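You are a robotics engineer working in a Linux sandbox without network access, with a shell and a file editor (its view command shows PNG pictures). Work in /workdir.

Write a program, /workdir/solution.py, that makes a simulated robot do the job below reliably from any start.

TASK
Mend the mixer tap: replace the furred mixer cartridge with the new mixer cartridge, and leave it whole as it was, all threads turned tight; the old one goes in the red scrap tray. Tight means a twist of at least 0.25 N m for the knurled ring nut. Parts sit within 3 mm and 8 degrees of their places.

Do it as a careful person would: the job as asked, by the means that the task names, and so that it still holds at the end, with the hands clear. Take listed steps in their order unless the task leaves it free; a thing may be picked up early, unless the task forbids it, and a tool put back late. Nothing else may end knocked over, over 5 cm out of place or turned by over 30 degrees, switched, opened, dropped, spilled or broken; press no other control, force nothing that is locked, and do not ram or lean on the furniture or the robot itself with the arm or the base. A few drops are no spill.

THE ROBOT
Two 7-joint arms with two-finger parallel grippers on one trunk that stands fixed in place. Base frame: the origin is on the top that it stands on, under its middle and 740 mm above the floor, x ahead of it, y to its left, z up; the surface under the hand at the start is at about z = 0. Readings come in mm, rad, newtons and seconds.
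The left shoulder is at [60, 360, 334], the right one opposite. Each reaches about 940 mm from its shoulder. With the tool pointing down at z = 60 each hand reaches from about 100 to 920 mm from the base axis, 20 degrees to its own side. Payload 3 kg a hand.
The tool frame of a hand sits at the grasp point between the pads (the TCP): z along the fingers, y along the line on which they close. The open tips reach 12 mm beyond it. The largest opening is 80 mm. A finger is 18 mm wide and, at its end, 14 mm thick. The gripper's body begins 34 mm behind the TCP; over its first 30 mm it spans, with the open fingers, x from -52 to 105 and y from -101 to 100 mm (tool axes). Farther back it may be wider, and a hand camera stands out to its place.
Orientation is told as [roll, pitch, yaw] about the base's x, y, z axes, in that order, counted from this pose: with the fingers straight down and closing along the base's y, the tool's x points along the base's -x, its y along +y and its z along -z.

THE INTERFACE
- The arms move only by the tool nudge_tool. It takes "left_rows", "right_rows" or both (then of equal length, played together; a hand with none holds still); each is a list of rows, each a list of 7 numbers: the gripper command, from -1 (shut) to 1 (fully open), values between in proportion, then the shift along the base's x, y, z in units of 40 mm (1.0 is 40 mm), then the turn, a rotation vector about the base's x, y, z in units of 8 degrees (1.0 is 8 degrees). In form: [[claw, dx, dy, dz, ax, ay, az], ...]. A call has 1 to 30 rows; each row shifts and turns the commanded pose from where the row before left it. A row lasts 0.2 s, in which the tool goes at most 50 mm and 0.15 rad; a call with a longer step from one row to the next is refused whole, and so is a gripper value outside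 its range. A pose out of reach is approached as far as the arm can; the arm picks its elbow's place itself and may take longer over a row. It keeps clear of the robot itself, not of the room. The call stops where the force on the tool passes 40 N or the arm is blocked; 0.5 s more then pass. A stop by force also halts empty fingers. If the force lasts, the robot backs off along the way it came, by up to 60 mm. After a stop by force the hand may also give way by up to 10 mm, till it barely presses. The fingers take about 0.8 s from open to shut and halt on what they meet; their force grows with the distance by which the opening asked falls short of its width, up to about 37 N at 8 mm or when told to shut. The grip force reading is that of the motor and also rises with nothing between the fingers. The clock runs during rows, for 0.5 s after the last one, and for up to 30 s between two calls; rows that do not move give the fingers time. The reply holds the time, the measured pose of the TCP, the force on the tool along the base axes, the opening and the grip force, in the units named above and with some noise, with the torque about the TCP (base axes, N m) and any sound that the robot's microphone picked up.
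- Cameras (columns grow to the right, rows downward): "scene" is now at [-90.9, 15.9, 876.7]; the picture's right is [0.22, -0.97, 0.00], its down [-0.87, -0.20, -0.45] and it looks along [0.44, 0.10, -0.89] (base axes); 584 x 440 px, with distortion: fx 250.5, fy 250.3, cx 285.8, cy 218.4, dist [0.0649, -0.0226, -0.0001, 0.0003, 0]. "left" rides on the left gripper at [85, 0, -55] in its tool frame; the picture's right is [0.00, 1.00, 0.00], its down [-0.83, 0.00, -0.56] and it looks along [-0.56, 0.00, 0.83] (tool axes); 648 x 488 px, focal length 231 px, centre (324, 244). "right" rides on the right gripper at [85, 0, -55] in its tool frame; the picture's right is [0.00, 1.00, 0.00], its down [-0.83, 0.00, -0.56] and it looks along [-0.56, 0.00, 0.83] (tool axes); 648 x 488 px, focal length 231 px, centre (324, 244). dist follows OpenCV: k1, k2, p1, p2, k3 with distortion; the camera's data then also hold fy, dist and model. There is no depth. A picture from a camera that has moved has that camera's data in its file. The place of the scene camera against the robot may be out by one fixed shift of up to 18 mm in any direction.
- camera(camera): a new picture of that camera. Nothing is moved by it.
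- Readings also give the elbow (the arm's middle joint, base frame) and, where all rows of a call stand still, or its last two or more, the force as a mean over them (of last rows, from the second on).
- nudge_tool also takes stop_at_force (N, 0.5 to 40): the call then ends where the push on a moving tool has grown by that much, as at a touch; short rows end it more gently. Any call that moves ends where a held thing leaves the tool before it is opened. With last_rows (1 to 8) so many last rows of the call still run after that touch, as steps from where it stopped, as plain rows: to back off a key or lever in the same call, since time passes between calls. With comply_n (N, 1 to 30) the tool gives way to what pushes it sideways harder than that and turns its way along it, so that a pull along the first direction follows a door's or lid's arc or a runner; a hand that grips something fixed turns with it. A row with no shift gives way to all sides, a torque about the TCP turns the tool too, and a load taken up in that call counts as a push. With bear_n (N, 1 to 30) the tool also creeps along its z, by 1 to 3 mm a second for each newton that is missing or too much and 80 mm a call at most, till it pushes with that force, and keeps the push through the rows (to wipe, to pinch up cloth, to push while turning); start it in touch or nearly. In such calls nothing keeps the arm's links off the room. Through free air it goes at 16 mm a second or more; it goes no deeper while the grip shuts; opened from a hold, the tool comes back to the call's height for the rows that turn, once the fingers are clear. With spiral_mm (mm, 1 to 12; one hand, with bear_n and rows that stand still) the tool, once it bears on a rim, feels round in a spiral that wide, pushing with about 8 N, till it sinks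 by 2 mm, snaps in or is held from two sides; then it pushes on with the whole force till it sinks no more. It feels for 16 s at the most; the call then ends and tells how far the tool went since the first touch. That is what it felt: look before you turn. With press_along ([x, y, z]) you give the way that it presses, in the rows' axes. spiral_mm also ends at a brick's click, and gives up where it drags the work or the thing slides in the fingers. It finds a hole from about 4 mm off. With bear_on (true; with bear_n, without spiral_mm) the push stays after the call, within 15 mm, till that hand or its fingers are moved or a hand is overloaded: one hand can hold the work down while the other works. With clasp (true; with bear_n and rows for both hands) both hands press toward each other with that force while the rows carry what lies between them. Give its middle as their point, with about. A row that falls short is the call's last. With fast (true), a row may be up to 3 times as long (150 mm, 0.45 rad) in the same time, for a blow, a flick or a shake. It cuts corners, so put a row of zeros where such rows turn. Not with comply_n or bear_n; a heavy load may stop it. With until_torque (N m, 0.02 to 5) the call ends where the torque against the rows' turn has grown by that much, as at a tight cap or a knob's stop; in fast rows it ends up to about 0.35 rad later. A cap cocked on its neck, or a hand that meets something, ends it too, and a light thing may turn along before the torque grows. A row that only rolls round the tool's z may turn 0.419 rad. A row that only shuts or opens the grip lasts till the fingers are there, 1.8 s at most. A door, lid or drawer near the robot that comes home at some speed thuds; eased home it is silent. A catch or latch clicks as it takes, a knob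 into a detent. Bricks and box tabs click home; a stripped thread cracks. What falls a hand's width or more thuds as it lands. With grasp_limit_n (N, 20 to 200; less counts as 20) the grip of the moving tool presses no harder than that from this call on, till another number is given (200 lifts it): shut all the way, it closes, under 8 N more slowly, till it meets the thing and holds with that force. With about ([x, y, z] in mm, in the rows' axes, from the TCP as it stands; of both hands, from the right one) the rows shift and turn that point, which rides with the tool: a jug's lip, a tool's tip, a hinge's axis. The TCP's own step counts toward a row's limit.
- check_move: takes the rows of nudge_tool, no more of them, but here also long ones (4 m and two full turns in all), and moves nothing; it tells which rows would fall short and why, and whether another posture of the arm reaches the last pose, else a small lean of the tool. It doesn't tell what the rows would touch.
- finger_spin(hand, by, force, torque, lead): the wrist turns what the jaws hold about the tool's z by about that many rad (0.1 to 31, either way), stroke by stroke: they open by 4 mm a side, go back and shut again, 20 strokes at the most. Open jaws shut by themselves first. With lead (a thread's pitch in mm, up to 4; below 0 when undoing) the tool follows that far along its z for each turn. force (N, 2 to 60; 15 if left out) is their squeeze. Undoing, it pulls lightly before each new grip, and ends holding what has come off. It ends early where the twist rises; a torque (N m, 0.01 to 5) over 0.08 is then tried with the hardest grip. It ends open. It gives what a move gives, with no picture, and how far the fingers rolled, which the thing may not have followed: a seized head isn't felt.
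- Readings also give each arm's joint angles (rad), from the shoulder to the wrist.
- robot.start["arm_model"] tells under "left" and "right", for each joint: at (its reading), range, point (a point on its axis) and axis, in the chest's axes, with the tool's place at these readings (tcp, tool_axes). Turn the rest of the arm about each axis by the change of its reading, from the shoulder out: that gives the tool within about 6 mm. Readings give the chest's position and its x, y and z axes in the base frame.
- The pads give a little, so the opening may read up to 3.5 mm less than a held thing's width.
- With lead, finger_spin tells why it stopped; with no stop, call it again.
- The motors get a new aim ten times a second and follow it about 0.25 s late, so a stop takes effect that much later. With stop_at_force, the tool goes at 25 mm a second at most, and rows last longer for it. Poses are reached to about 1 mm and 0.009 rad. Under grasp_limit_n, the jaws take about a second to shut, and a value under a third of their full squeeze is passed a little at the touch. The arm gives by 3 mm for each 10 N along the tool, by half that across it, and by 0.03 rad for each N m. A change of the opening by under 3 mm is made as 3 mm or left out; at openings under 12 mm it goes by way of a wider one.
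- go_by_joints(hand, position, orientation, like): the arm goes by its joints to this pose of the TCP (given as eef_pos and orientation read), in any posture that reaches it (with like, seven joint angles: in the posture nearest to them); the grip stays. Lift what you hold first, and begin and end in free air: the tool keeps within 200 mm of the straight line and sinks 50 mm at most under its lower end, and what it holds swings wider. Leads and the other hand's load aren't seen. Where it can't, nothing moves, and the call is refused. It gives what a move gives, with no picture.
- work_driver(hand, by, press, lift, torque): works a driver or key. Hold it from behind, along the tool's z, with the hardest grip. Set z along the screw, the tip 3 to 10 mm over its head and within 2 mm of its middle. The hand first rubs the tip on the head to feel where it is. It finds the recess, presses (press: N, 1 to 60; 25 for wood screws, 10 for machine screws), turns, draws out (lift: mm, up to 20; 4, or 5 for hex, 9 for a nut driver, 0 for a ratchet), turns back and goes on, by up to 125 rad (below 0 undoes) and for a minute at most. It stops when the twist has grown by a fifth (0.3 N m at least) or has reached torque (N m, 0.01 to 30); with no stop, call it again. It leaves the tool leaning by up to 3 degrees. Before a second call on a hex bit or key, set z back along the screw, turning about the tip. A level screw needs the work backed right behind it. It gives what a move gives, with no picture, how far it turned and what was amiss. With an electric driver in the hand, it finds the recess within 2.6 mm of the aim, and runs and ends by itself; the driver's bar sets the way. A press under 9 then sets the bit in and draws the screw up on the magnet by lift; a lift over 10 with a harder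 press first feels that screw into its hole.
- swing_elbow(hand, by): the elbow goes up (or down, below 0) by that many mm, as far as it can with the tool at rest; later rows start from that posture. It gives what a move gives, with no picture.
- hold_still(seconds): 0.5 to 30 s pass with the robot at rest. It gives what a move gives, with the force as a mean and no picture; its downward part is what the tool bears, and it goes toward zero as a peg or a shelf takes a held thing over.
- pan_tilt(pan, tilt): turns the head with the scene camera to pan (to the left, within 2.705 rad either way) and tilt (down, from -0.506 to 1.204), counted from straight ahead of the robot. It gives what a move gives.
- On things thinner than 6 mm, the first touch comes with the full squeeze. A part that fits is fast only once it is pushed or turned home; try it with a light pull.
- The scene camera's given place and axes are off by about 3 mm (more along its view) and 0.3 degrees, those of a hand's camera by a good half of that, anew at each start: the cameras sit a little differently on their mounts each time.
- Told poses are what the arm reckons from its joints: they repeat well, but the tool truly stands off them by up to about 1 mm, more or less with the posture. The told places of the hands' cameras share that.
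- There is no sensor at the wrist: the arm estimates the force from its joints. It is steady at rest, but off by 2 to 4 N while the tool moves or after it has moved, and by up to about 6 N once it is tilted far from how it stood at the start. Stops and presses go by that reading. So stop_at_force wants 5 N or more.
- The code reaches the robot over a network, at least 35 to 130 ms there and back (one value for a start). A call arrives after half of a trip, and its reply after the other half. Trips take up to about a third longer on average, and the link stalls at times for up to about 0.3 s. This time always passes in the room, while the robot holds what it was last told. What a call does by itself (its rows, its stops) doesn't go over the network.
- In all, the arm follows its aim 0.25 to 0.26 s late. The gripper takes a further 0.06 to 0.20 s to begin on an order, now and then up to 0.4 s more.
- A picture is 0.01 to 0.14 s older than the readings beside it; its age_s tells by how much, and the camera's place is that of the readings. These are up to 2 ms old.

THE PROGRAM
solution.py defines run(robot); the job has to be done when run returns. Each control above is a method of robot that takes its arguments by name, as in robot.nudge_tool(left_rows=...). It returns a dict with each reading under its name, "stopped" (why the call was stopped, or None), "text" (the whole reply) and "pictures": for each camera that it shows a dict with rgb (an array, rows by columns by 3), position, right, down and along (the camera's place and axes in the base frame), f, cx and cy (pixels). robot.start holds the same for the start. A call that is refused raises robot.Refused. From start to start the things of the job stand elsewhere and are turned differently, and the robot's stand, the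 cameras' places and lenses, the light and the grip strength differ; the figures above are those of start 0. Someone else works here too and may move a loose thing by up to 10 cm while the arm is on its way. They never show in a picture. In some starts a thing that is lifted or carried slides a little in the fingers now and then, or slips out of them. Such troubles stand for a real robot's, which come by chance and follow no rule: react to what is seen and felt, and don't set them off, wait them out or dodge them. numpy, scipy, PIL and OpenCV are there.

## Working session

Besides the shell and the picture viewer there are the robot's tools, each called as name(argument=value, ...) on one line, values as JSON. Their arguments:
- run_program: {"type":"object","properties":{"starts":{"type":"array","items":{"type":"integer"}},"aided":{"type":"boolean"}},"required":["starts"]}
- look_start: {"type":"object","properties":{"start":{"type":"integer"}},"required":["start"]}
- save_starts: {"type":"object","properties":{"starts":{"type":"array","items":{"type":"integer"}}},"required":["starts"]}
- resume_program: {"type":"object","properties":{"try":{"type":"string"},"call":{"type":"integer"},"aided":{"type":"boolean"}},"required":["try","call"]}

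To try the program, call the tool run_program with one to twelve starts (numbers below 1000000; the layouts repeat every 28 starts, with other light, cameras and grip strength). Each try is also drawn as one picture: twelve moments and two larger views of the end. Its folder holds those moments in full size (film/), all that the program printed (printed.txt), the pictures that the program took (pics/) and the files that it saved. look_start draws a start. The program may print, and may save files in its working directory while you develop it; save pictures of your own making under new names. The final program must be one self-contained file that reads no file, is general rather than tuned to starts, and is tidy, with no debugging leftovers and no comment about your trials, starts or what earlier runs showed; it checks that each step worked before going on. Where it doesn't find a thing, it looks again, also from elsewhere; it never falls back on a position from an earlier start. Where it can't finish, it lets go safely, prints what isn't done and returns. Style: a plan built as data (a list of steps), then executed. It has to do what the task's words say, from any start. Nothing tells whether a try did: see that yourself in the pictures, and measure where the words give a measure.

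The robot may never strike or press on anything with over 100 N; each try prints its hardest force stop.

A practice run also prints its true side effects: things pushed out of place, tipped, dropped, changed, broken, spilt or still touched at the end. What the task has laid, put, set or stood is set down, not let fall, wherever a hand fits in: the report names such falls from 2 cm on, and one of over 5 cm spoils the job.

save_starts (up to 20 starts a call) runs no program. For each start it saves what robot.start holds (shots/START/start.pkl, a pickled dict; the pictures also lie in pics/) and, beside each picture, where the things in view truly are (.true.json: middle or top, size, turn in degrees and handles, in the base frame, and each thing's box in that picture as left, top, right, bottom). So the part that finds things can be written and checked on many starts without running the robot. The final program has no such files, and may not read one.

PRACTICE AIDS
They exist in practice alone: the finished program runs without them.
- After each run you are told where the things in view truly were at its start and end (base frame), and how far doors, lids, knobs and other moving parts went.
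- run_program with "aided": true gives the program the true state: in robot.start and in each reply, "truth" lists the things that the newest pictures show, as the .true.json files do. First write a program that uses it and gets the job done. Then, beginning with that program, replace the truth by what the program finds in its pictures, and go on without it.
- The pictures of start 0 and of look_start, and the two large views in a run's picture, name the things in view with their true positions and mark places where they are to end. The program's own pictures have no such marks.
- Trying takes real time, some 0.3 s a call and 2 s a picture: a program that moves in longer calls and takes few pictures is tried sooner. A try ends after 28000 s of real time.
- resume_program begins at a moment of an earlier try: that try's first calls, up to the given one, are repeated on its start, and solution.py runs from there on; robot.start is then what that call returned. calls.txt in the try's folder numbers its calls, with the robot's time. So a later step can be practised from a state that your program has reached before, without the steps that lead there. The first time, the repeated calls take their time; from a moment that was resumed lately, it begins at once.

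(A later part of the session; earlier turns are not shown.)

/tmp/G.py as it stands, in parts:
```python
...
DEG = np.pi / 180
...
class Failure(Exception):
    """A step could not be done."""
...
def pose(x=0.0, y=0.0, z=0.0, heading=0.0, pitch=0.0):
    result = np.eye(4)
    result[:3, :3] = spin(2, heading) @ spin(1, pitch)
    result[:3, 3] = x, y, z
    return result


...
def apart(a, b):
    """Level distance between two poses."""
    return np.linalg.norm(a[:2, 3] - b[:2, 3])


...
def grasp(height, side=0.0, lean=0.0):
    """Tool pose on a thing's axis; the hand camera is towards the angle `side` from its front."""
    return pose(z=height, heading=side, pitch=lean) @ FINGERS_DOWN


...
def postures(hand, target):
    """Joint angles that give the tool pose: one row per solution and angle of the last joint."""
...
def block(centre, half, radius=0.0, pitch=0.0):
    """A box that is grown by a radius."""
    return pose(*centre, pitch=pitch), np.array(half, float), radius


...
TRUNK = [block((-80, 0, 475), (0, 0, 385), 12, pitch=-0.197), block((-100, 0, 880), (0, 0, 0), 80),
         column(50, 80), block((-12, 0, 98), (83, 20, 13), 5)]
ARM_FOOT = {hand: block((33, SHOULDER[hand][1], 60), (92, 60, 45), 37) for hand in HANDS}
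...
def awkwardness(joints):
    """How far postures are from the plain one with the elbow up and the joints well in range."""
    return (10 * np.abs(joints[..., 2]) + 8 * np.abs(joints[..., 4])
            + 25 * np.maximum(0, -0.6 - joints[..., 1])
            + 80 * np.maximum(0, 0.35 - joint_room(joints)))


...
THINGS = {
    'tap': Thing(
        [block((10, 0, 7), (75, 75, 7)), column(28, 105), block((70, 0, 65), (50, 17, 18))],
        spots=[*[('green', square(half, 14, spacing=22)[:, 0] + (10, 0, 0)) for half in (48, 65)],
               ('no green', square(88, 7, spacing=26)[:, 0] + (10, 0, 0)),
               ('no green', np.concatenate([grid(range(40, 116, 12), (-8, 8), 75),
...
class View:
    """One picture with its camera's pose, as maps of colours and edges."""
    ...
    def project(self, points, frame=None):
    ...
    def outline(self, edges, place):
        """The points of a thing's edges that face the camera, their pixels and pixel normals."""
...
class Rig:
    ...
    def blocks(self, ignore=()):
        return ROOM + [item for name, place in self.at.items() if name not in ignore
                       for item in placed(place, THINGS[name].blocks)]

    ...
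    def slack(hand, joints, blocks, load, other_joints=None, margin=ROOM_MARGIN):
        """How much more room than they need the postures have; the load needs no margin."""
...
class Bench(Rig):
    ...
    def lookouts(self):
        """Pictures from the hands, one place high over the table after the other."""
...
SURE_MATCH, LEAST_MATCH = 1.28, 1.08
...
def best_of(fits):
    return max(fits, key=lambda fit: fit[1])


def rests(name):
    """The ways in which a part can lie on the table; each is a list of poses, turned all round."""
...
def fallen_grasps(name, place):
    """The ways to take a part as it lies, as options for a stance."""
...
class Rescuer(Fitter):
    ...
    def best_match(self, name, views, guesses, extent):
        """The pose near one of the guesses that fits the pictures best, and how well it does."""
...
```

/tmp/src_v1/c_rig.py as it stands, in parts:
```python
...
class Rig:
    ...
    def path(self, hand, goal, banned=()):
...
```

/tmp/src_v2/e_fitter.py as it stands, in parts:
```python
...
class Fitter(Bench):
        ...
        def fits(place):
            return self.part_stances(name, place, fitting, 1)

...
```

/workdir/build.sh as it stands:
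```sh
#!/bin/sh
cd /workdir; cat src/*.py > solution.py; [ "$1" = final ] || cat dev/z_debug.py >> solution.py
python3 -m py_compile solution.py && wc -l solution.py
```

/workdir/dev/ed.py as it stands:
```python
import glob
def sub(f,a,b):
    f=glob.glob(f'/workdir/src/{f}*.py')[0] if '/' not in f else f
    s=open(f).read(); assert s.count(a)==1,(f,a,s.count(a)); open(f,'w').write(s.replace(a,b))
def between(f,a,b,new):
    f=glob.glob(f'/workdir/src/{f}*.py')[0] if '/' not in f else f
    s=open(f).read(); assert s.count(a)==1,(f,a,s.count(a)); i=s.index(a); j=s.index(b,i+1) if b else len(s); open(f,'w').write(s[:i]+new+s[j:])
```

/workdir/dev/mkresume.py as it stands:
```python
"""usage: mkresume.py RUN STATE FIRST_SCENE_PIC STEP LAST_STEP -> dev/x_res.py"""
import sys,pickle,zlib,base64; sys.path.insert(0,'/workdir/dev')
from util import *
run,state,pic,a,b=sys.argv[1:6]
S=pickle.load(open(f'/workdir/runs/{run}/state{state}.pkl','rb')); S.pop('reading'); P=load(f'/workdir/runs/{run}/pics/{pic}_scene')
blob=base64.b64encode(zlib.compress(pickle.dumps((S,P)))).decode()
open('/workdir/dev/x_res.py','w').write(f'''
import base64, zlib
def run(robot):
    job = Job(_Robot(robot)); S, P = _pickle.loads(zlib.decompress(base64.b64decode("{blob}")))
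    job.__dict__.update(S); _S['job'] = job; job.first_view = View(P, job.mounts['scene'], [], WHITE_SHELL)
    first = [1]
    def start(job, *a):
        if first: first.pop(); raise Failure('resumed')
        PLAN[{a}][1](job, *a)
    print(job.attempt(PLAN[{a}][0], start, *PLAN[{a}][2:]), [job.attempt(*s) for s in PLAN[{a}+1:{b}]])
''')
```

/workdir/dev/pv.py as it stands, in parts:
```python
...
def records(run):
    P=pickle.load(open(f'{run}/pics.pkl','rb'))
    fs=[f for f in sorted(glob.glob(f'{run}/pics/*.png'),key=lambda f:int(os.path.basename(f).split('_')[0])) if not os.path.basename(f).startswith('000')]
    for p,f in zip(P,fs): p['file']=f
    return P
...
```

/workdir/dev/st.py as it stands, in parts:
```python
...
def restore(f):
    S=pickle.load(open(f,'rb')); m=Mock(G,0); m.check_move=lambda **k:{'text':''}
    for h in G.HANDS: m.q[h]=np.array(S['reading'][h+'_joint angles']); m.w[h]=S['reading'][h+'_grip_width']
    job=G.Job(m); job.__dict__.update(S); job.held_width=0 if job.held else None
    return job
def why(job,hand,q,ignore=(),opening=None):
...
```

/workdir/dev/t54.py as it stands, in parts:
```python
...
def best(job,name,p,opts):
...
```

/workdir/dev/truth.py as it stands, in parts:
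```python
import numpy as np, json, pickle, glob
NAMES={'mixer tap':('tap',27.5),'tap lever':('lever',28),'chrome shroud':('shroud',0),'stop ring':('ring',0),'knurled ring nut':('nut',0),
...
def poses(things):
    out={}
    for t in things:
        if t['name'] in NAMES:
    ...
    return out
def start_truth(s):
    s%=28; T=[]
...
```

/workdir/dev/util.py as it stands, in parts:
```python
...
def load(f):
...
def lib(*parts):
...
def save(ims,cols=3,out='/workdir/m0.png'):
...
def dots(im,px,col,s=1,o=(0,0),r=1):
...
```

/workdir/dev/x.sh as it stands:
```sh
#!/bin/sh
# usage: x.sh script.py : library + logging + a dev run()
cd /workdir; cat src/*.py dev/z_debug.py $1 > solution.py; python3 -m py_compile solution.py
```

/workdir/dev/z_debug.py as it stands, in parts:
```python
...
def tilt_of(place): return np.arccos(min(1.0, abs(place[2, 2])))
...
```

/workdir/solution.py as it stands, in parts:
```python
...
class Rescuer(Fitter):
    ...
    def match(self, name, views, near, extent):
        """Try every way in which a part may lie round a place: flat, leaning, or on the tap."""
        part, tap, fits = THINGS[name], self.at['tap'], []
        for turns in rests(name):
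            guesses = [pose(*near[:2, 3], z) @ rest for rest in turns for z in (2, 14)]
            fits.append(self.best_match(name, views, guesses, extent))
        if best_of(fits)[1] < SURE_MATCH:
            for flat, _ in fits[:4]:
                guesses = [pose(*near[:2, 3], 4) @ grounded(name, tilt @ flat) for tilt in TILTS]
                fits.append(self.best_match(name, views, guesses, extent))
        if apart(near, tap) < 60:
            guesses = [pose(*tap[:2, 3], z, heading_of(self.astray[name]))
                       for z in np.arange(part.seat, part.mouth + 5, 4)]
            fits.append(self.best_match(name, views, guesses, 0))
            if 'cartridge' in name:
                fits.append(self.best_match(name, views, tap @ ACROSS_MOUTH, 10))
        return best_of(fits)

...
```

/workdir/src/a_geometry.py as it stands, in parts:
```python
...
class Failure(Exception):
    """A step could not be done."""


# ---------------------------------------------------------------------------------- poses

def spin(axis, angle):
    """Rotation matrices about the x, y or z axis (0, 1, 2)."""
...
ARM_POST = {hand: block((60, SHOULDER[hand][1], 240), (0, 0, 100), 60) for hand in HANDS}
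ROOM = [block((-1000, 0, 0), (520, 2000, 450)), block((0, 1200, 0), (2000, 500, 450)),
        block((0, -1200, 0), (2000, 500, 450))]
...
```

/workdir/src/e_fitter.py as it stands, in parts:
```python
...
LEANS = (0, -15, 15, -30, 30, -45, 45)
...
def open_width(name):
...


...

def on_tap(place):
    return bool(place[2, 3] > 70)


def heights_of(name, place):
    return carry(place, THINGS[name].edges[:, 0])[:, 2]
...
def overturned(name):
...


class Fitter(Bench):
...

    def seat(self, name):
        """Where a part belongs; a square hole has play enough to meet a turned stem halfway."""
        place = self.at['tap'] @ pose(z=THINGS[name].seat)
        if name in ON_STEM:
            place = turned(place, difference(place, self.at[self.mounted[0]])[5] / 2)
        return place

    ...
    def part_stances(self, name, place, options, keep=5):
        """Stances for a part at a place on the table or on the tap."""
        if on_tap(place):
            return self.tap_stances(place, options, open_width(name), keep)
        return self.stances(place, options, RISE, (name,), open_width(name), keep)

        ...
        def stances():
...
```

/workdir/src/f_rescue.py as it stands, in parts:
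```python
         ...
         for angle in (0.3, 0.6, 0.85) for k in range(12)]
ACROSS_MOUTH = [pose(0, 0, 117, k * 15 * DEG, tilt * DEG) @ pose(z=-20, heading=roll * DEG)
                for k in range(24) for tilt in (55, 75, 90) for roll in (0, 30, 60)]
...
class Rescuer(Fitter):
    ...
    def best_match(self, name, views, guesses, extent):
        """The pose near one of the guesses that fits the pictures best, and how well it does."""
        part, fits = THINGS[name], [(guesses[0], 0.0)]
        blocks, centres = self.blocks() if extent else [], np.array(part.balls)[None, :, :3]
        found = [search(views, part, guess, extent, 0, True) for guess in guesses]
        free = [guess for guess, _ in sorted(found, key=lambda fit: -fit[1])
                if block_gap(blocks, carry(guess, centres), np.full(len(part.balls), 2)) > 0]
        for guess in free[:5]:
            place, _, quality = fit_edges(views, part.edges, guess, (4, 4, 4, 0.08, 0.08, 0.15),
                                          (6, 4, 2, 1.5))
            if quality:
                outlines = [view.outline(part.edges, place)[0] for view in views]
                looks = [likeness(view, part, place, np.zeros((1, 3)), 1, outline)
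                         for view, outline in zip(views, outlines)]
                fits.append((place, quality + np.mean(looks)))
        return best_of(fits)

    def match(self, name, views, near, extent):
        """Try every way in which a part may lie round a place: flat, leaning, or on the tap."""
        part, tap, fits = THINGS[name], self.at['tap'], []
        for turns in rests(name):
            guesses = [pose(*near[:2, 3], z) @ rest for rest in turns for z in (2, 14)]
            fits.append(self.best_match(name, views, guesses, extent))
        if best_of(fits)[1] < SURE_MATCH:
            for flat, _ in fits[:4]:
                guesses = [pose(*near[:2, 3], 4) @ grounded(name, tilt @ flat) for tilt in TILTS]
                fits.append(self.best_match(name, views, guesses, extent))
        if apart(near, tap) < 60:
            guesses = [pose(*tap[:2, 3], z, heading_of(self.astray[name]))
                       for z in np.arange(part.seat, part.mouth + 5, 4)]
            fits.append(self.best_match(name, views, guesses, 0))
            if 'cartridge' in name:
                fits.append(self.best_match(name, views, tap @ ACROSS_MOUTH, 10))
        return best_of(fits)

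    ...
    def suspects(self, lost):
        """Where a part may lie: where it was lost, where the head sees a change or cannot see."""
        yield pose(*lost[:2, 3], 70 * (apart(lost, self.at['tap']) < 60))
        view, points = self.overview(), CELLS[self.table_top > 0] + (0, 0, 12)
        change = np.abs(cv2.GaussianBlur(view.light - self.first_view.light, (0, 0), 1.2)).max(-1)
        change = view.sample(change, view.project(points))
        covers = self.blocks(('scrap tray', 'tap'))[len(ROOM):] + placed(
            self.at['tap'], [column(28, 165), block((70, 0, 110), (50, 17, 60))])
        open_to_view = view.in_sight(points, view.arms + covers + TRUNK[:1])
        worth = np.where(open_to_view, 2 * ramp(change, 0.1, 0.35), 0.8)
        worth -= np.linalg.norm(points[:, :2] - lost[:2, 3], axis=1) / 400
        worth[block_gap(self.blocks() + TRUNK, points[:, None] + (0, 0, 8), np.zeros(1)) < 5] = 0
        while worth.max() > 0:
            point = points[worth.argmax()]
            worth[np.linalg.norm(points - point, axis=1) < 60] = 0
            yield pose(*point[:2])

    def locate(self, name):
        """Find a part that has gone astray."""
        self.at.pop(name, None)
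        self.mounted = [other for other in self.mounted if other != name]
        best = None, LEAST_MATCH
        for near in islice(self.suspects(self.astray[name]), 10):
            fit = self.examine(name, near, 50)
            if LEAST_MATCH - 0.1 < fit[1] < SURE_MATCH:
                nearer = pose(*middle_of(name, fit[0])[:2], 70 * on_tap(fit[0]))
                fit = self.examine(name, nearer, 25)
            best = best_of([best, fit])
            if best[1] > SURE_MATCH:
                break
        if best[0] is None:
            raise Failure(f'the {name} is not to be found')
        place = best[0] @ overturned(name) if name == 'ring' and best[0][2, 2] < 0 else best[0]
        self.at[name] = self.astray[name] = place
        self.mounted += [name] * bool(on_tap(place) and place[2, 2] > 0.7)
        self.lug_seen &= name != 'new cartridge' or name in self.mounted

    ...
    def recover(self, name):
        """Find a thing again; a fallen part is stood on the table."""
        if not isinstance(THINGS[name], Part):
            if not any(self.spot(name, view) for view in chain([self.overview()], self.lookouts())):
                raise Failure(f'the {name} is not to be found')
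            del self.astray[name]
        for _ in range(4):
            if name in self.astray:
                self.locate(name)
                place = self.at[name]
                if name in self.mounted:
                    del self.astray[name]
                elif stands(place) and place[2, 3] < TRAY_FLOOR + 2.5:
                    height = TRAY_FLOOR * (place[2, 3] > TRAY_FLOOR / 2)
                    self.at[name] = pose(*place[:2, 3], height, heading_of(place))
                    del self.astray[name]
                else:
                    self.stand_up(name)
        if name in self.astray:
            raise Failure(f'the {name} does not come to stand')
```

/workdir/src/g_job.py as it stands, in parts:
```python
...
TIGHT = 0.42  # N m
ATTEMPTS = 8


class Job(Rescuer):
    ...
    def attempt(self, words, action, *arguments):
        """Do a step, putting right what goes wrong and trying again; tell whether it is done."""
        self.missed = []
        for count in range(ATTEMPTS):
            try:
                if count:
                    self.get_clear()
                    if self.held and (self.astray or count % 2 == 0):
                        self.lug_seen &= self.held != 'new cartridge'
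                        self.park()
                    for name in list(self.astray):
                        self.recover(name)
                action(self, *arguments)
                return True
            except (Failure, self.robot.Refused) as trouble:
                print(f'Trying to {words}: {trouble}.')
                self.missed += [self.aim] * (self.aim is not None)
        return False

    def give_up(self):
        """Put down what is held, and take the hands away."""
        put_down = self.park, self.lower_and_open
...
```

```bash
cd /workdir; grep -E "^    examine|FAILED" runs/053_start1034/log.txt | cut -c1-130 | awk 'NR<5 || $0~/FAILED/ || $(NF-1)>1.03' | head -30; for s in 1026 1031 1032; do echo == $s; grep -E "^    examine|FAILED" runs/053_start$s/log.txt | cut -c1-170; done; cat > /tmp/q.py <<'E'
import sys; sys.path.insert(0,'/workdir/dev')
from util import *
G=lib(); d='/workdir/runs/053_start1034/'
fs=sorted(f for f in glob.glob(d+'pics/*.png') if 'scene' not in f); fs.sort(key=lambda f:int(os.path.basename(f).split('_')[0])); ims=[]
for f in fs[8:20]:
    p=load(f); im=cv2.resize(p['rgb'],(486,366)); cv2.putText(im,os.path.basename(f)[:5],(3,15),0,.6,(255,255,0),2); ims.append(im)
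save(ims,4)
E
python /tmp/q.py
```

```text
FAILED Failure('the lever has left the fingers') ['lay_aside:1945', 'pick_up:1484', '<genexpr>:1484', 'step:876', 'call:843']
    examine near [146.5 180.9 70.0 h0.0 t0.0] -> [113.0 240.2 15.4 h-108.3 t5.5] up1.00 score 0.92 41.0s
    examine near [100.0 170.0 0.0 h0.0 t0.0] -> [82.0 163.1 30.6 h89.7 t86.6] up-0.06 score 0.84 26.8s
    examine near [80.0 250.0 0.0 h0.0 t0.0] -> [35.1 263.8 50.3 h-161.4 t44.3] up-0.72 score 1.04 35.5s
FAILED Failure('the lever is not to be found') ['recover:1875', 'locate:1850']
FAILED Failure('the lever is not to be found') ['recover:1875', 'locate:1850']
    examine near [232.6 154.8 0.0 h0.0 t0.0] -> [186.4 170.0 27.0 h86.0 t44.1] up-0.72 score 1.04 23.4s
FAILED Failure('the lever is not to be found') ['recover:1875', 'locate:1850']
FAILED Failure('the lever is not to be found') ['recover:1875', 'locate:1850']
    examine near [35.0 259.5 0.0 h0.0 t0.0] -> [6.2 261.6 10.5 h147.8 t50.6] up0.63 score 1.13 35.9s
    examine near [180.0 180.0 0.0 h0.0 t0.0] -> [197.5 165.7 37.1 h82.2 t60.2] up-0.50 score 1.09 39.0s
    examine near [200.0 240.0 0.0 h0.0 t0.0] -> [232.9 208.5 31.6 h-80.6 t55.6] up0.56 score 1.04 33.4s
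FAILED Failure('no arm can get there') ['recover:1884', 'stand_up:1862', 'pick_up:1474', 'hover:1418', 'approach:1123']
    examine near [6.2 261.6 0.0 h0.0 t0.0] -> [20.0 257.9 12.3 h159.9 t50.0] up0.64 score 1.25 34.5s
    examine near [21.0 268.5 0.0 h0.0 t0.0] -> [10.5 286.2 32.1 h178.3 t51.3] up-0.62 score 1.17 27.6s
    examine near [90.0 260.0 0.0 h0.0 t0.0] -> [36.8 259.3 36.4 h143.4 t74.6] up0.27 score 1.05 55.3s
    examine near [39.2 272.6 0.0 h0.0 t0.0] -> [21.4 276.1 41.9 h171.9 t50.8] up-0.63 score 1.04 29.2s
    examine near [70.0 420.0 0.0 h0.0 t0.0] -> [22.3 458.1 19.1 h-177.2 t57.4] up0.54 score 1.20 30.3s
FAILED Failure('no arm can get there') ['recover:1884', 'stand_up:1862', 'pick_up:1474', 'hover:1418', 'approach:1123']
    examine near [10.5 286.2 0.0 h0.0 t0.0] -> [14.8 315.9 32.1 h150.4 t45.9] up-0.70 score 1.04 152.2s
    examine near [13.5 305.9 0.0 h0.0 t0.0] -> [-17.1 259.5 30.5 h-44.1 t55.8] up0.56 score 1.27 158.2s
    examine near [90.0 260.0 0.0 h0.0 t0.0] -> [36.7 258.9 36.9 h145.0 t74.2] up0.27 score 1.05 53.5s
    examine near [34.9 453.3 0.0 h0.0 t0.0] -> [14.5 465.8 26.0 h-149.9 t50.5] up0.64 score 1.23 48.5s
FAILED Failure('no arm can get there') ['recover:1884', 'stand_up:1862', 'pick_up:1474', 'hover:1418', 'approach:1123']
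== 1026
FAILED Failure('the lever is not to be seen') ['install:1964', 'fetch:1609', 'pick_up:1477', 'line_up:1434', 'sight:1255']
FAILED Failure('the lever is not to be seen') ['install:1964', 'fetch:1609', 'pick_up:1474', 'hover:1422', 'sight:1255']
    examine near [259.3 -119.0 0.0 h0.0 t0.0] -> [297.9 -147.1 31.5 h-143.4 t76.2] up0.24 score 0.78 38.2s
    examine near [260.0 -50.0 0.0 h0.0 t0.0] -> [284.4 -32.7 -0.3 h37.4 t0.3] up1.00 score 1.56 20.5s
== 1031
FAILED Failure('the fingers do not get down beside the new cartridge') ['install:1964', 'fetch:1609', 'pick_up:1480']
== 1032
FAILED Failure('the nut is not to be seen') ['install:1964', 'fetch:1609', 'pick_up:1477', 'line_up:1434', 'sight:1255']
```

View /workdir/m0.png

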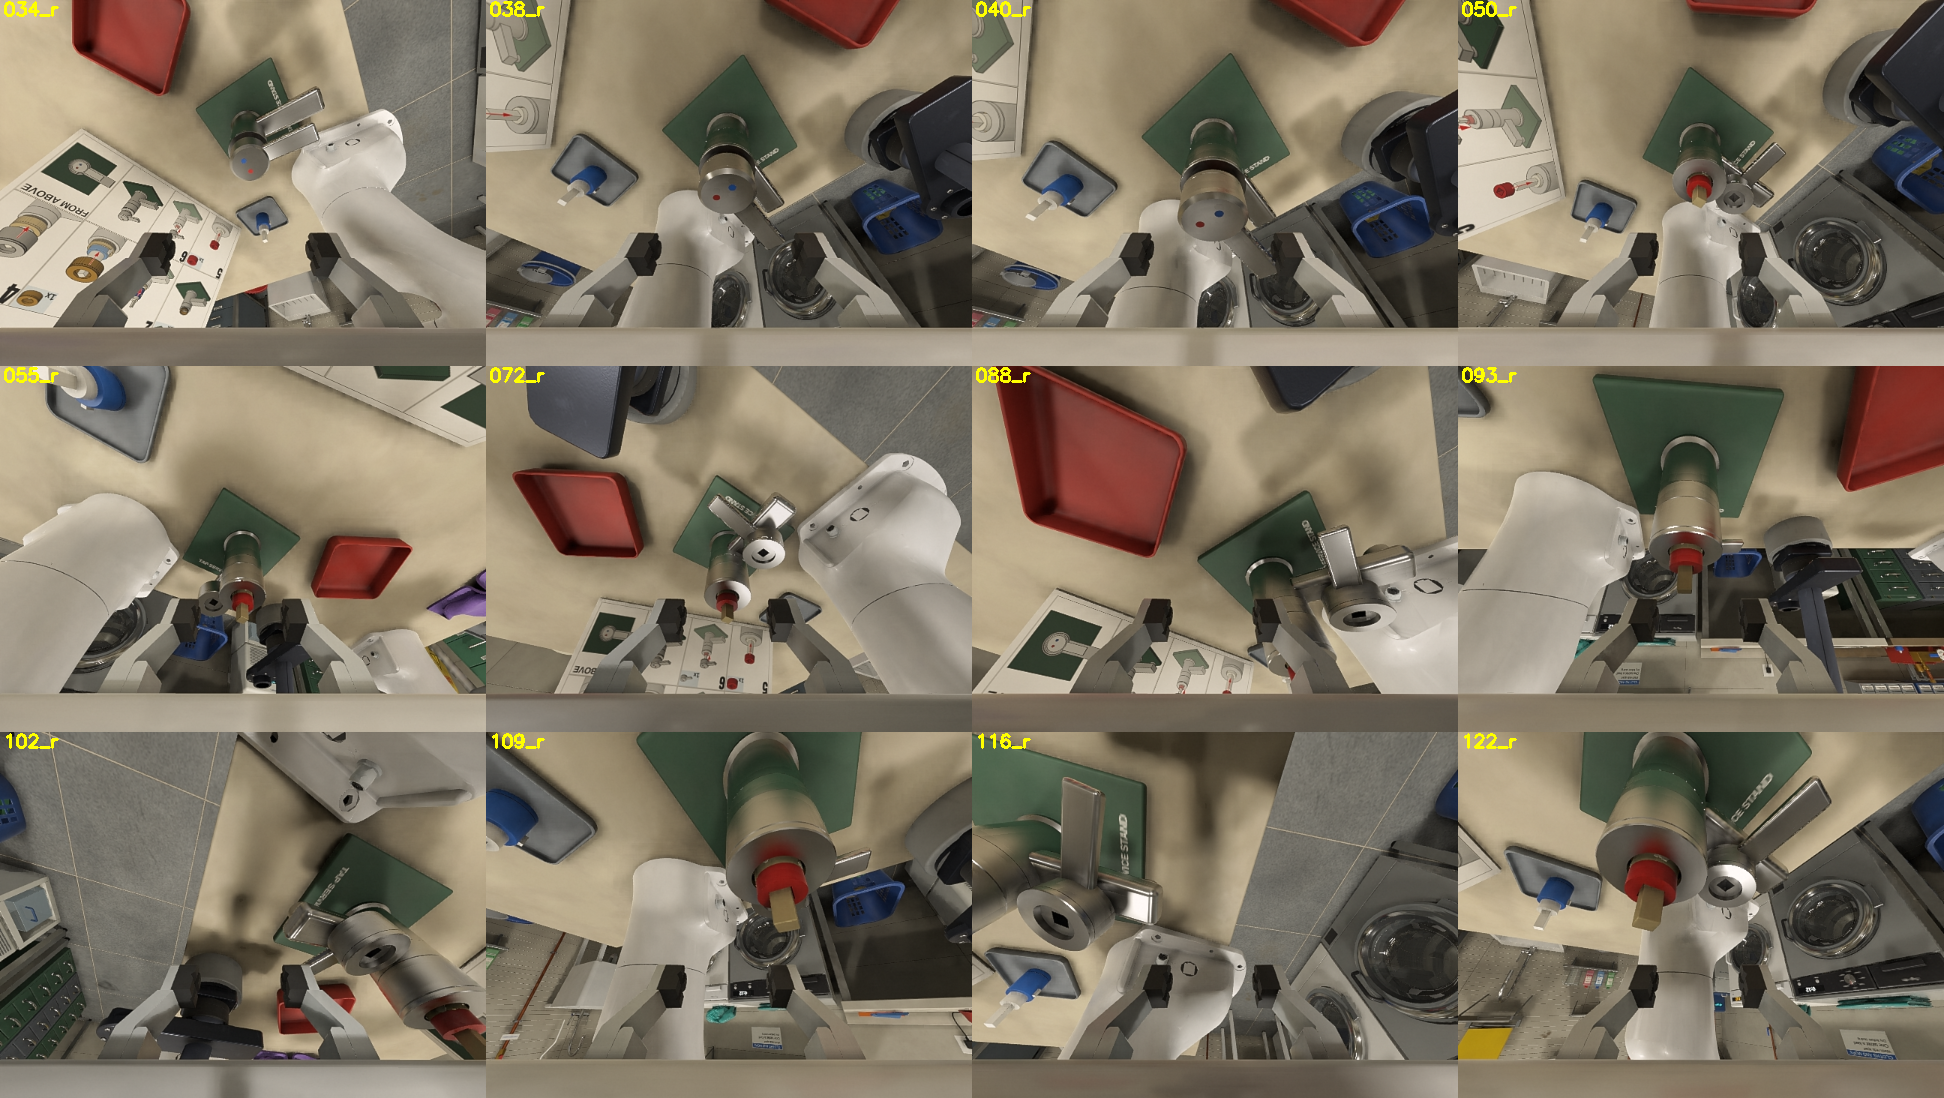

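```bash
cd /workdir && rm -rf /tmp/src_v9 && cp -r src /tmp/src_v9 && cat > /tmp/e.py <<'E'
import sys; sys.path.insert(0,'/workdir/dev')
from ed import *
sub('a_','''    """A step could not be done."""
''','''    """A step could not be done."""


class Lost(Failure):
    """A search has been in vain."""
''')
sub('a_','''ROOM = [block((-1000''','''FEET = TRUNK + list(ARM_FOOT.values())  # where the robot takes up the table
ROOM = [block((-1000''')
sub('e_','''def on_tap(place):
    return bool(place[2, 3] > 70)


''','')
sub('e_','''    def seat(self, name):''','''    def on_tap(self, place):
        return bool(place[2, 3] > 70 and apart(place, self.at['tap']) < 35)

    def seat(self, name):''')
sub('e_','''        if on_tap(place):
            return self.tap_stances''','''        if self.on_tap(place):
            return self.tap_stances''')
sub('e_','''        if on_tap(place):
            self.mounted''','''        if self.on_tap(place):
            self.mounted''')
sub('f_','''70 * on_tap(fit[0]))''','''70 * (fit[0][2, 3] > 70))''')
sub('f_','''bool(on_tap(place) and''','''bool(self.on_tap(place) and''')
sub('f_','''        blocks, centres = self.blocks() if extent else [], np.array(part.balls)[None, :, :3]
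''','''        blocks = self.blocks() + FEET if extent else []
        centres = np.array(part.balls)[None, :, :3]
''')
sub('f_','''self.blocks() + TRUNK, points''','''self.blocks() + FEET, points''')
sub('f_','''            if 'cartridge' in name:
                fits.append(self.best_match(name, views, tap @ ACROSS_MOUTH, 10))
''','''        if apart(near, tap) < 100 and best_of(fits)[1] < SURE_MATCH:
            if 'cartridge' in name:
                fits.append(self.best_match(name, views, tap @ ACROSS_MOUTH, 10))
            for turns in rests(name):
                fits.append(self.best_match(name, views, tap @ ON_SPOUT @ turns, 40))
''')
sub('f_','''ACROSS_MOUTH = [''','''ON_SPOUT = pose(70, 0, 75)
ACROSS_MOUTH = [''')
sub('f_','''        if best[0] is None:
            raise Failure(''','''        if best[0] is None:
            raise Lost(''')
sub('f_','''self.lookouts())):
                raise Failure(''','''self.lookouts())):
                raise Lost(''')
sub('g_','''ATTEMPTS = 8
''','''ATTEMPTS, SEARCHES = 8, 3  # for each step
''')
sub('g_','''        self.missed = []
        for count''','''        self.missed, searches = [], 0
        for count''')
sub('g_','''                self.missed += [self.aim] * (self.aim is not None)
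''','''                self.missed += [self.aim] * (self.aim is not None)
                searches += isinstance(trouble, Lost)
                if searches == SEARCHES:
                    break
''')
E
python /tmp/e.py; grep -n "on_tap" src/*.py; cat > /tmp/q.py <<'E'
import sys; sys.path.insert(0,'/workdir/dev')
from st import *
d='/workdir/runs/053_start1034/'
job=restore(d+'state2.pkl'); name='lever'; tap=job.at['tap']; job.at.pop(name,None); ims=[]
P=[load(d+f'pics/{n}_right') for n in ('050','055','072')]; V=[G.View(p,job.mounts['right']) for p in P]
for turns in G.rests(name):
    t=time.time(); p,s=job.best_match(name,V,tap@G.ON_SPOUT@turns,40); print(p[:3,3],p[:3,2],round(s,2),round(time.time()-t,1))
    if p[2,2]<-.7: best=p
p=best
for pic,v in zip(P,V):
    c=v.project(p[:3,3]); o=np.clip(c-100,0,None).astype(int); im=cv2.resize(pic['rgb'][o[1]:o[1]+200,o[0]:o[0]+200],None,fx=2.5,fy=2.5)
    dots(im,v.outline(G.THINGS[name].edges,p)[1],(255,0,255),2.5,o); ims.append(im)
save(ims,3)
job.at[name]=p
for m in (15,1):
  for st in job.stances(p,G.fallen_grasps(name,p),G.RISE,(name,),G.open_width(name),3,margin=m): print(m,st.hand,round(st.merit),round(G.tilt_of(st.hold)/DEG))
E
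OMP_NUM_THREADS=1 python /tmp/q.py; grep -m1 -B1 "left the fingers" runs/053_start1034/log.txt | cut -c1-60; ls runs/053_start1034/pics | grep scene.png | head -3
```

```text
src/e_fitter.py:59:    def on_tap(self, place):
src/e_fitter.py:76:        if self.on_tap(place):
src/e_fitter.py:131:        if self.on_tap(place):
src/f_rescue.py:187:        self.mounted += [name] * bool(self.on_tap(place) and place[2, 2] > 0.7)
[ 84.54 194.21  75.36] [0.12 0.   0.99] 1.15 3.4
[ 88.66 193.92 100.41] [-0.18  0.01 -0.98] 1.58 2.8
[114.1  195.21  98.93] [-0.99  0.03 -0.11] 0.86 2.6
[ 37.83 243.64 100.26] [-0.31 -0.94 -0.15] 0.83 2.1
#35 nudge r g0 d[ 0.   0.  39.6] r[0. 0. 0.] n10  -> t66.0 p
FAILED Failure('the lever has left the fingers') ['lay_aside
000_scene.png
010_scene.png
081_scene.png
```

View /workdir/m0.png

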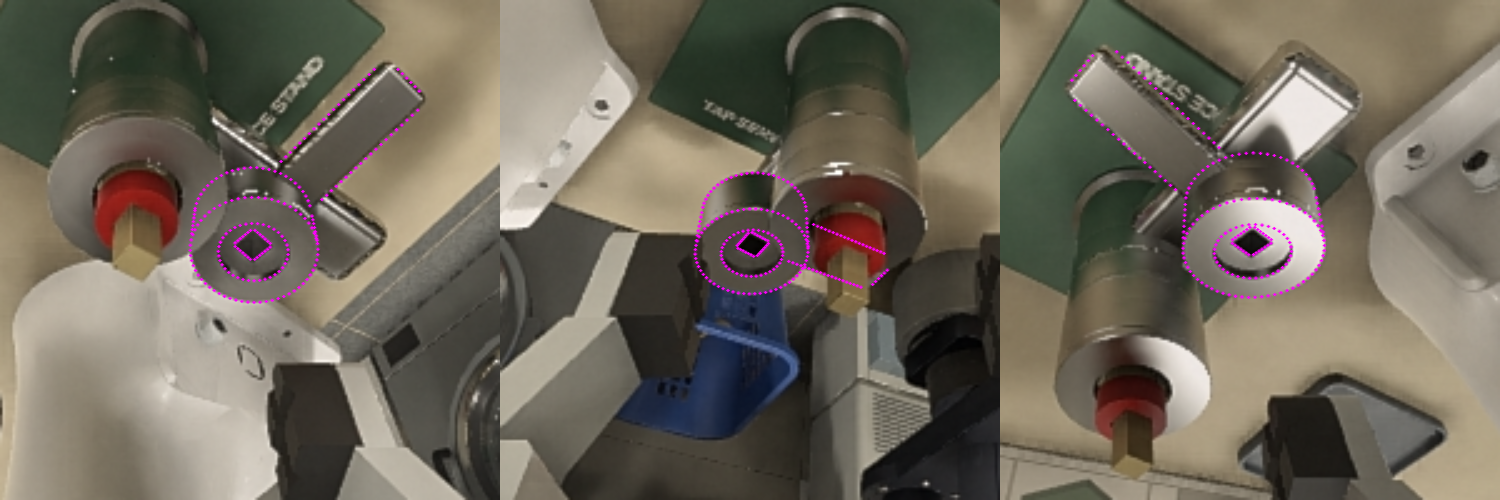

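```bash
cd /workdir && cat > /tmp/q.py <<'E'
import sys; sys.path.insert(0,'/workdir/dev')
from st import *
d='/workdir/runs/053_start1034/'
job=restore(d+'state2.pkl'); name='lever'; tap=job.at['tap']; job.at.pop(name,None); ims=[]
P=[load(d+f'pics/{n}_right') for n in ('050','055','072')]; V=[G.View(p,job.mounts['right']) for p in P]
p,s=job.best_match(name,V,tap@G.ON_SPOUT@list(G.rests(name))[1],40); job.at[name]=p
print(p[:3,:3]); R=[]
flip=G.overturned(name)
for hand in G.HANDS:
 for h in (25,30):
  for side in range(0,360,15):
   for lean in (0,-15,15,-30,30,-45,45):
    T=p@flip@G.grasp(h,side*DEG,lean*DEG); Q=G.postures(hand,T)
    if not len(Q): continue
    Q=Q[np.argsort(G.awkwardness(Q))[:120:6]]
    s=job.slack(hand,Q,job.blocks((name,)),job.load(hand,G.open_width(name)),None,1.0); k=s.argmax(); R.append((s[k],hand,h,side,lean,Q[k]))
for s,hand,h,side,lean,q in sorted(R,key=lambda r:-r[0])[:8]: print(round(s,1),hand,h,side,lean,why(job,hand,q,(name,),G.open_width(name)))
E
cat > /tmp/q2.py <<'E'
import sys; sys.path.insert(0,'/workdir/dev')
from st import *
d='/workdir/runs/049_start1021/'
job=restore(d+'state2.pkl'); tap=job.at['tap']
V=[G.View(load(d+f'pics/{n}_right'),job.mounts['right']) for n in ('364','367','370')]
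for name in ('lever','ring','shroud','nut','old cartridge'):
    print(name,[round(float(job.best_match(name,V,tap@G.ON_SPOUT@t,40)[1]),2) for t in G.rests(name)])
E
export OMP_NUM_THREADS=1; python /tmp/q2.py & python /tmp/q.py; wait
```

```text
[[-0.17 -0.97 -0.18]
 [-0.99  0.17  0.01]
 [ 0.02  0.18 -0.98]]
2.3 right 30 120 -30 arm1/0 tap6/47 shroud6/47 foot6/50
2.1 right 30 120 -45 tap6/47 shroud6/47 foot6/37 trunk9/25
1.7 right 30 300 45 tap6/49 shroud6/49 trunk6/27 foot6/42
1.1 right 30 300 15 arm-7/0 foot5/48 tap6/49 shroud6/49
1.1 left 30 300 15 arm-93/0 ownfoot5/48 tap6/49 shroud6/49
1.1 right 30 120 -15 arm-7/0 foot5/50 tap6/47 shroud6/47
1.1 left 30 120 -15 arm-88/0 ownfoot5/50 tap6/47 shroud6/47
1.1 right 25 45 -15 arm-2/0 tap1/49 shroud2/49 foot8/37
lever [0.57, 0.77, 0.78, 0.8]
ring [0.0, 0.66, 0.58, 0.6]
shroud [0.5, 0.4, 0.8]
nut [0.44, 0.48, 0.66]
old cartridge [0.59, 0.77, 0.81, 0.77]
```

```bash
cd /workdir && cat > /tmp/e.py <<'E'
import sys; sys.path.insert(0,'/workdir/dev')
from ed import *
between('f_','''        height, sides = part.grip_height, part.sides
''','''    else:
        # On its side''','''        heights, sides = (part.grip_height,), part.sides
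        if lever:
            heights, sides = (25, 30), [end + k * 15 for end in (90, 270) for k in range(-4, 5)]
        holds = [(flip @ grasp(height, side * DEG, lean * DEG),
                  -abs(lean) - 20 * abs(np.cos(side * DEG)) - 12 * (height - heights[0]))
                 for height, side, lean in product(heights, sides, LEANS)]
''')
E
python /tmp/e.py; cat > /tmp/q.py <<'E'
import sys; sys.path.insert(0,'/workdir/dev')
from st import *
d='/workdir/runs/053_start1034/'
job=restore(d+'state2.pkl'); name='lever'; tap=job.at['tap']; job.at.pop(name,None); ims=[]
P=[load(d+f'pics/{n}_right') for n in ('050','055','072')]; V=[G.View(p,job.mounts['right']) for p in P]
p,s=job.best_match(name,V,tap@G.ON_SPOUT@list(G.rests(name))[1],40); job.at[name]=p
for m in (15,1):
  for st in job.stances(p,G.fallen_grasps(name,p),G.RISE,(name,),G.open_width(name),5,margin=m): print(m,st.hand,round(st.merit),round(G.tilt_of(st.hold)/DEG))
E
OMP_NUM_THREADS=1 python /tmp/q.py; awk 'length>100' src/*.py; python dev/mkresume.py 053_start1034 1 010 2 3 && echo "ATTEMPTS = 3" >> dev/x_res.py && sh dev/x.sh dev/x_res.py; sed -n 34,36p runs/053_start1034/calls.txt
```

```text
15 right -175 45
15 right -192 45
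1 right -175 45
1 right -192 45
1 right -194 45
34 63.5 s nudge_tool
35 66.0 s nudge_tool
36 67.3 s nudge_tool
```

resume_program(try="053_start1034", call=35)

```text
start 1034: the program ran to its end; ended at 329 s after 84 calls; force stops 0; side effects: none; picture: runs/054_start1034/film.png
truly, at the start (base frame, mm): mixer tap middle [120.0, 181.0, 53.0], turned -94.0 degrees; new mixer cartridge middle [245.0, 405.0, 44.0], turned -91.0 degrees; tap lever middle [119.0, 181.0, 150.0], turned -94.0 degrees; chrome shroud middle [147.0, 180.0, 109.0], turned -94.0 degrees; red scrap tray top [206.0, -28.0, 4.0], turned -63.0 degrees; leaflet middle [460.0, 231.0, 133.0], turned -77.0 degrees; grey spares tray middle [246.0, 405.0, 6.0], turned -91.0 degrees
truly, at the end (base frame, mm): mixer tap middle [120.0, 181.0, 53.0], turned -94.0 degrees; new mixer cartridge middle [245.0, 405.0, 44.0], turned -91.0 degrees; stop ring middle [148.0, 179.0, 132.0], turned -94.0 degrees; tap lever middle [81.0, 166.0, 83.0], turned 170.0 degrees; knurled ring nut middle [147.0, 180.0, 108.0], turned -94.0 degrees; chrome shroud middle [147.0, 180.0, 109.0], turned -94.0 degrees; furred mixer cartridge middle [146.0, 180.0, 115.0], turned -94.0 degrees; red scrap tray top [206.0, -28.0, 4.0], turned -63.0 degrees; red scrap tray middle [206.0, -28.0, 15.0], turned -63.0 degrees; grey spares tray middle [246.0, 405.0, 6.0], turned -91.0 degrees; leaflet middle [460.0, 231.0, 133.0], turned -77.0 degrees
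Trying to take the lever off: resumed.
Trying to take the lever off: no arm can get there.
Trying to take the lever off: no arm can get there.
False []
```

```bash
cd /workdir; grep -v -E "^      (fit|search)" runs/054_start1034/log.txt | grep -v -E "PIC|go_by.*->|    match" | cut -c1-260 | head -40
```

```text
#1 nudge r g49 d[0. 0. 0.] r[0. 0. 0.] n1  -> t67.4 p[146.6 180.8 189.2] o[  0.11  -0.11 138.48] F[ 0.3 -0.6  0.2] M-0.12 w48.9  
#2 nudge r g49 d[ 0.   0.  25.8] r[0. 0. 0.] n2  -> t68.3 p[146.7 180.6 215. ] o[  0.11  -0.11 138.48] F[-1.2 -0.4  1. ] M-0.08 w48.9  
>> recover lever
#3 nudge r g49 d[  7.28 -12.73   0.  ] r[ -0.01  -0.1  -18.48] n3  -> t70.7 p[153.8 168.5 215. ] o[  0.    -0.17 120.03] F[-1.3  0.3  0.2] M0.01 w48.9  
    get_to True right side -60 lean 0 merit 102 at [146.5 180.9 70.0 h0.0 t0.0] 0.0s
    get_to True right side 30 lean 0 merit 91 at [146.5 180.9 70.0 h0.0 t0.0] 0.1s
#10 go_by_joints REFUSED it found no way there; nothing moved
#11 go_by_joints REFUSED it found no way there; nothing moved
#13 go_by_joints REFUSED it found no way there; nothing moved
#15 go_by_joints REFUSED it found no way there; nothing moved
    get_to True right side -150 lean 0 merit 72 at [146.5 180.9 70.0 h0.0 t0.0] 0.7s
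    examine near [146.5 180.9 70.0 h0.0 t0.0] -> [88.5 193.9 100.3 h-89.8 t10.4] up-0.98 score 1.58 53.8s
>> pick_up lever
#28 check right hand would fall short: row 3 (row 3: the arm would meet the robot's body; short by 24.0 mm and 0.0 rad; no clear posture reaches the last pose f
    get_to False right side 60 lean 45 merit -174 at [88.5 193.9 100.3 h-89.8 t10.4] 0.1s
#43 go_by_joints REFUSED it found no way there; nothing moved
#45 go_by_joints REFUSED it found no way there; nothing moved
#47 go_by_joints REFUSED it found no way there; nothing moved
#49 go_by_joints REFUSED it found no way there; nothing moved
    get_to False right side 60 lean 45 merit -185 at [88.5 193.9 100.3 h-89.8 t10.4] 29.4s
FAILED Failure('no arm can get there') ['recover:1894', 'stand_up:1872', 'pick_up:1478', 'hover:1422', 'approach:1128']
>> recover lever
    get_to True right side -30 lean 0 merit 92 at [88.5 193.9 70.0 h0.0 t0.0] 13.6s
    get_to True right side -160 lean 0 merit 85 at [88.5 193.9 70.0 h0.0 t0.0] 0.1s
    get_to True right side 70 lean 0 merit 69 at [88.5 193.9 70.0 h0.0 t0.0] 0.1s
    examine near [88.5 193.9 70.0 h0.0 t0.0] -> [88.4 193.7 100.3 h-93.0 t10.2] up-0.98 score 1.63 73.9s
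>> pick_up lever
#73 check right hand would fall short: row 3 (row 3: the arm would meet the robot's body; short by 24.0 mm and 0.0 rad; no clear posture reaches the last pose f
    get_to False right side 60 lean 45 merit -290 at [88.4 193.7 100.3 h-93.0 t10.2] 2.6s
#82 go_by_joints REFUSED it found no way there; nothing moved
#84 go_by_joints REFUSED it found no way there; nothing moved
    get_to False right side 60 lean 45 merit -315 at [88.4 193.7 100.3 h-93.0 t10.2] 30.8s
FAILED Failure('no arm can get there') ['recover:1894', 'stand_up:1872', 'pick_up:1478', 'hover:1422', 'approach:1128']
```

```bash
cd /workdir && cat > /tmp/e.py <<'E'
import sys; sys.path.insert(0,'/workdir/dev')
from ed import *
sub('f_',"flat, leaning, or on the tap.","flat, leaning, on tap or spout.")
E
python /tmp/e.py; ./build.sh final && python dev/unused.py; awk 'length>100' solution.py; grep -n -E "open\(|pickle|truth|debug|_L\(|start [0-9]" solution.py; sed -n '/def match/,/def examine/p' solution.py; cd dev && OMP_NUM_THREADS=1 timeout 100 python plan.py 5 17 | cut -c1-300
```

```text
2123 solution.py
undefined set()
1741:    def lower_and_open(self):
    def match(self, name, views, near, extent):
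        """Try every way in which a part may lie round a place: flat, leaning, on tap or spout."""
        part, tap, fits = THINGS[name], self.at['tap'], []
        for turns in rests(name):
            guesses = [pose(*near[:2, 3], z) @ rest for rest in turns for z in (2, 14)]
            fits.append(self.best_match(name, views, guesses, extent))
        if best_of(fits)[1] < SURE_MATCH:
            for flat, _ in fits[:4]:
                guesses = [pose(*near[:2, 3], 4) @ grounded(name, tilt @ flat) for tilt in TILTS]
                fits.append(self.best_match(name, views, guesses, extent))
        if apart(near, tap) < 60:
            guesses = [pose(*tap[:2, 3], z, heading_of(self.astray[name]))
                       for z in np.arange(part.seat, part.mouth + 5, 4)]
            fits.append(self.best_match(name, views, guesses, 0))
        if apart(near, tap) < 100 and best_of(fits)[1] < SURE_MATCH:
            if 'cartridge' in name:
                fits.append(self.best_match(name, views, tap @ ACROSS_MOUTH, 10))
            for turns in rests(name):
                fits.append(self.best_match(name, views, tap @ ON_SPOUT @ turns, 40))
        return best_of(fits)

    def examine(self, name, near, extent):
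5: 52s | r28| r34 r17 @300,150| r34 r26 @380,-150| r33 r33 @460,-210| r162 r30 @580,-270| r41 r22 @213,-27| r72L25 l16L25| r-15L30 r22L30j| r48 r29| r162 128deg| r50 r33| r42 r33| r40 r28||
17: 29s | r30| r32 r25 @540,50| r33 r32 @560,-190| r34 r26 @340,70| r162 r28 @620,-30| r49 r33 @429,203| r90| r35 r33| r47 r28| r162 128deg| r44 r31| r49 r32| r42 r30||
```

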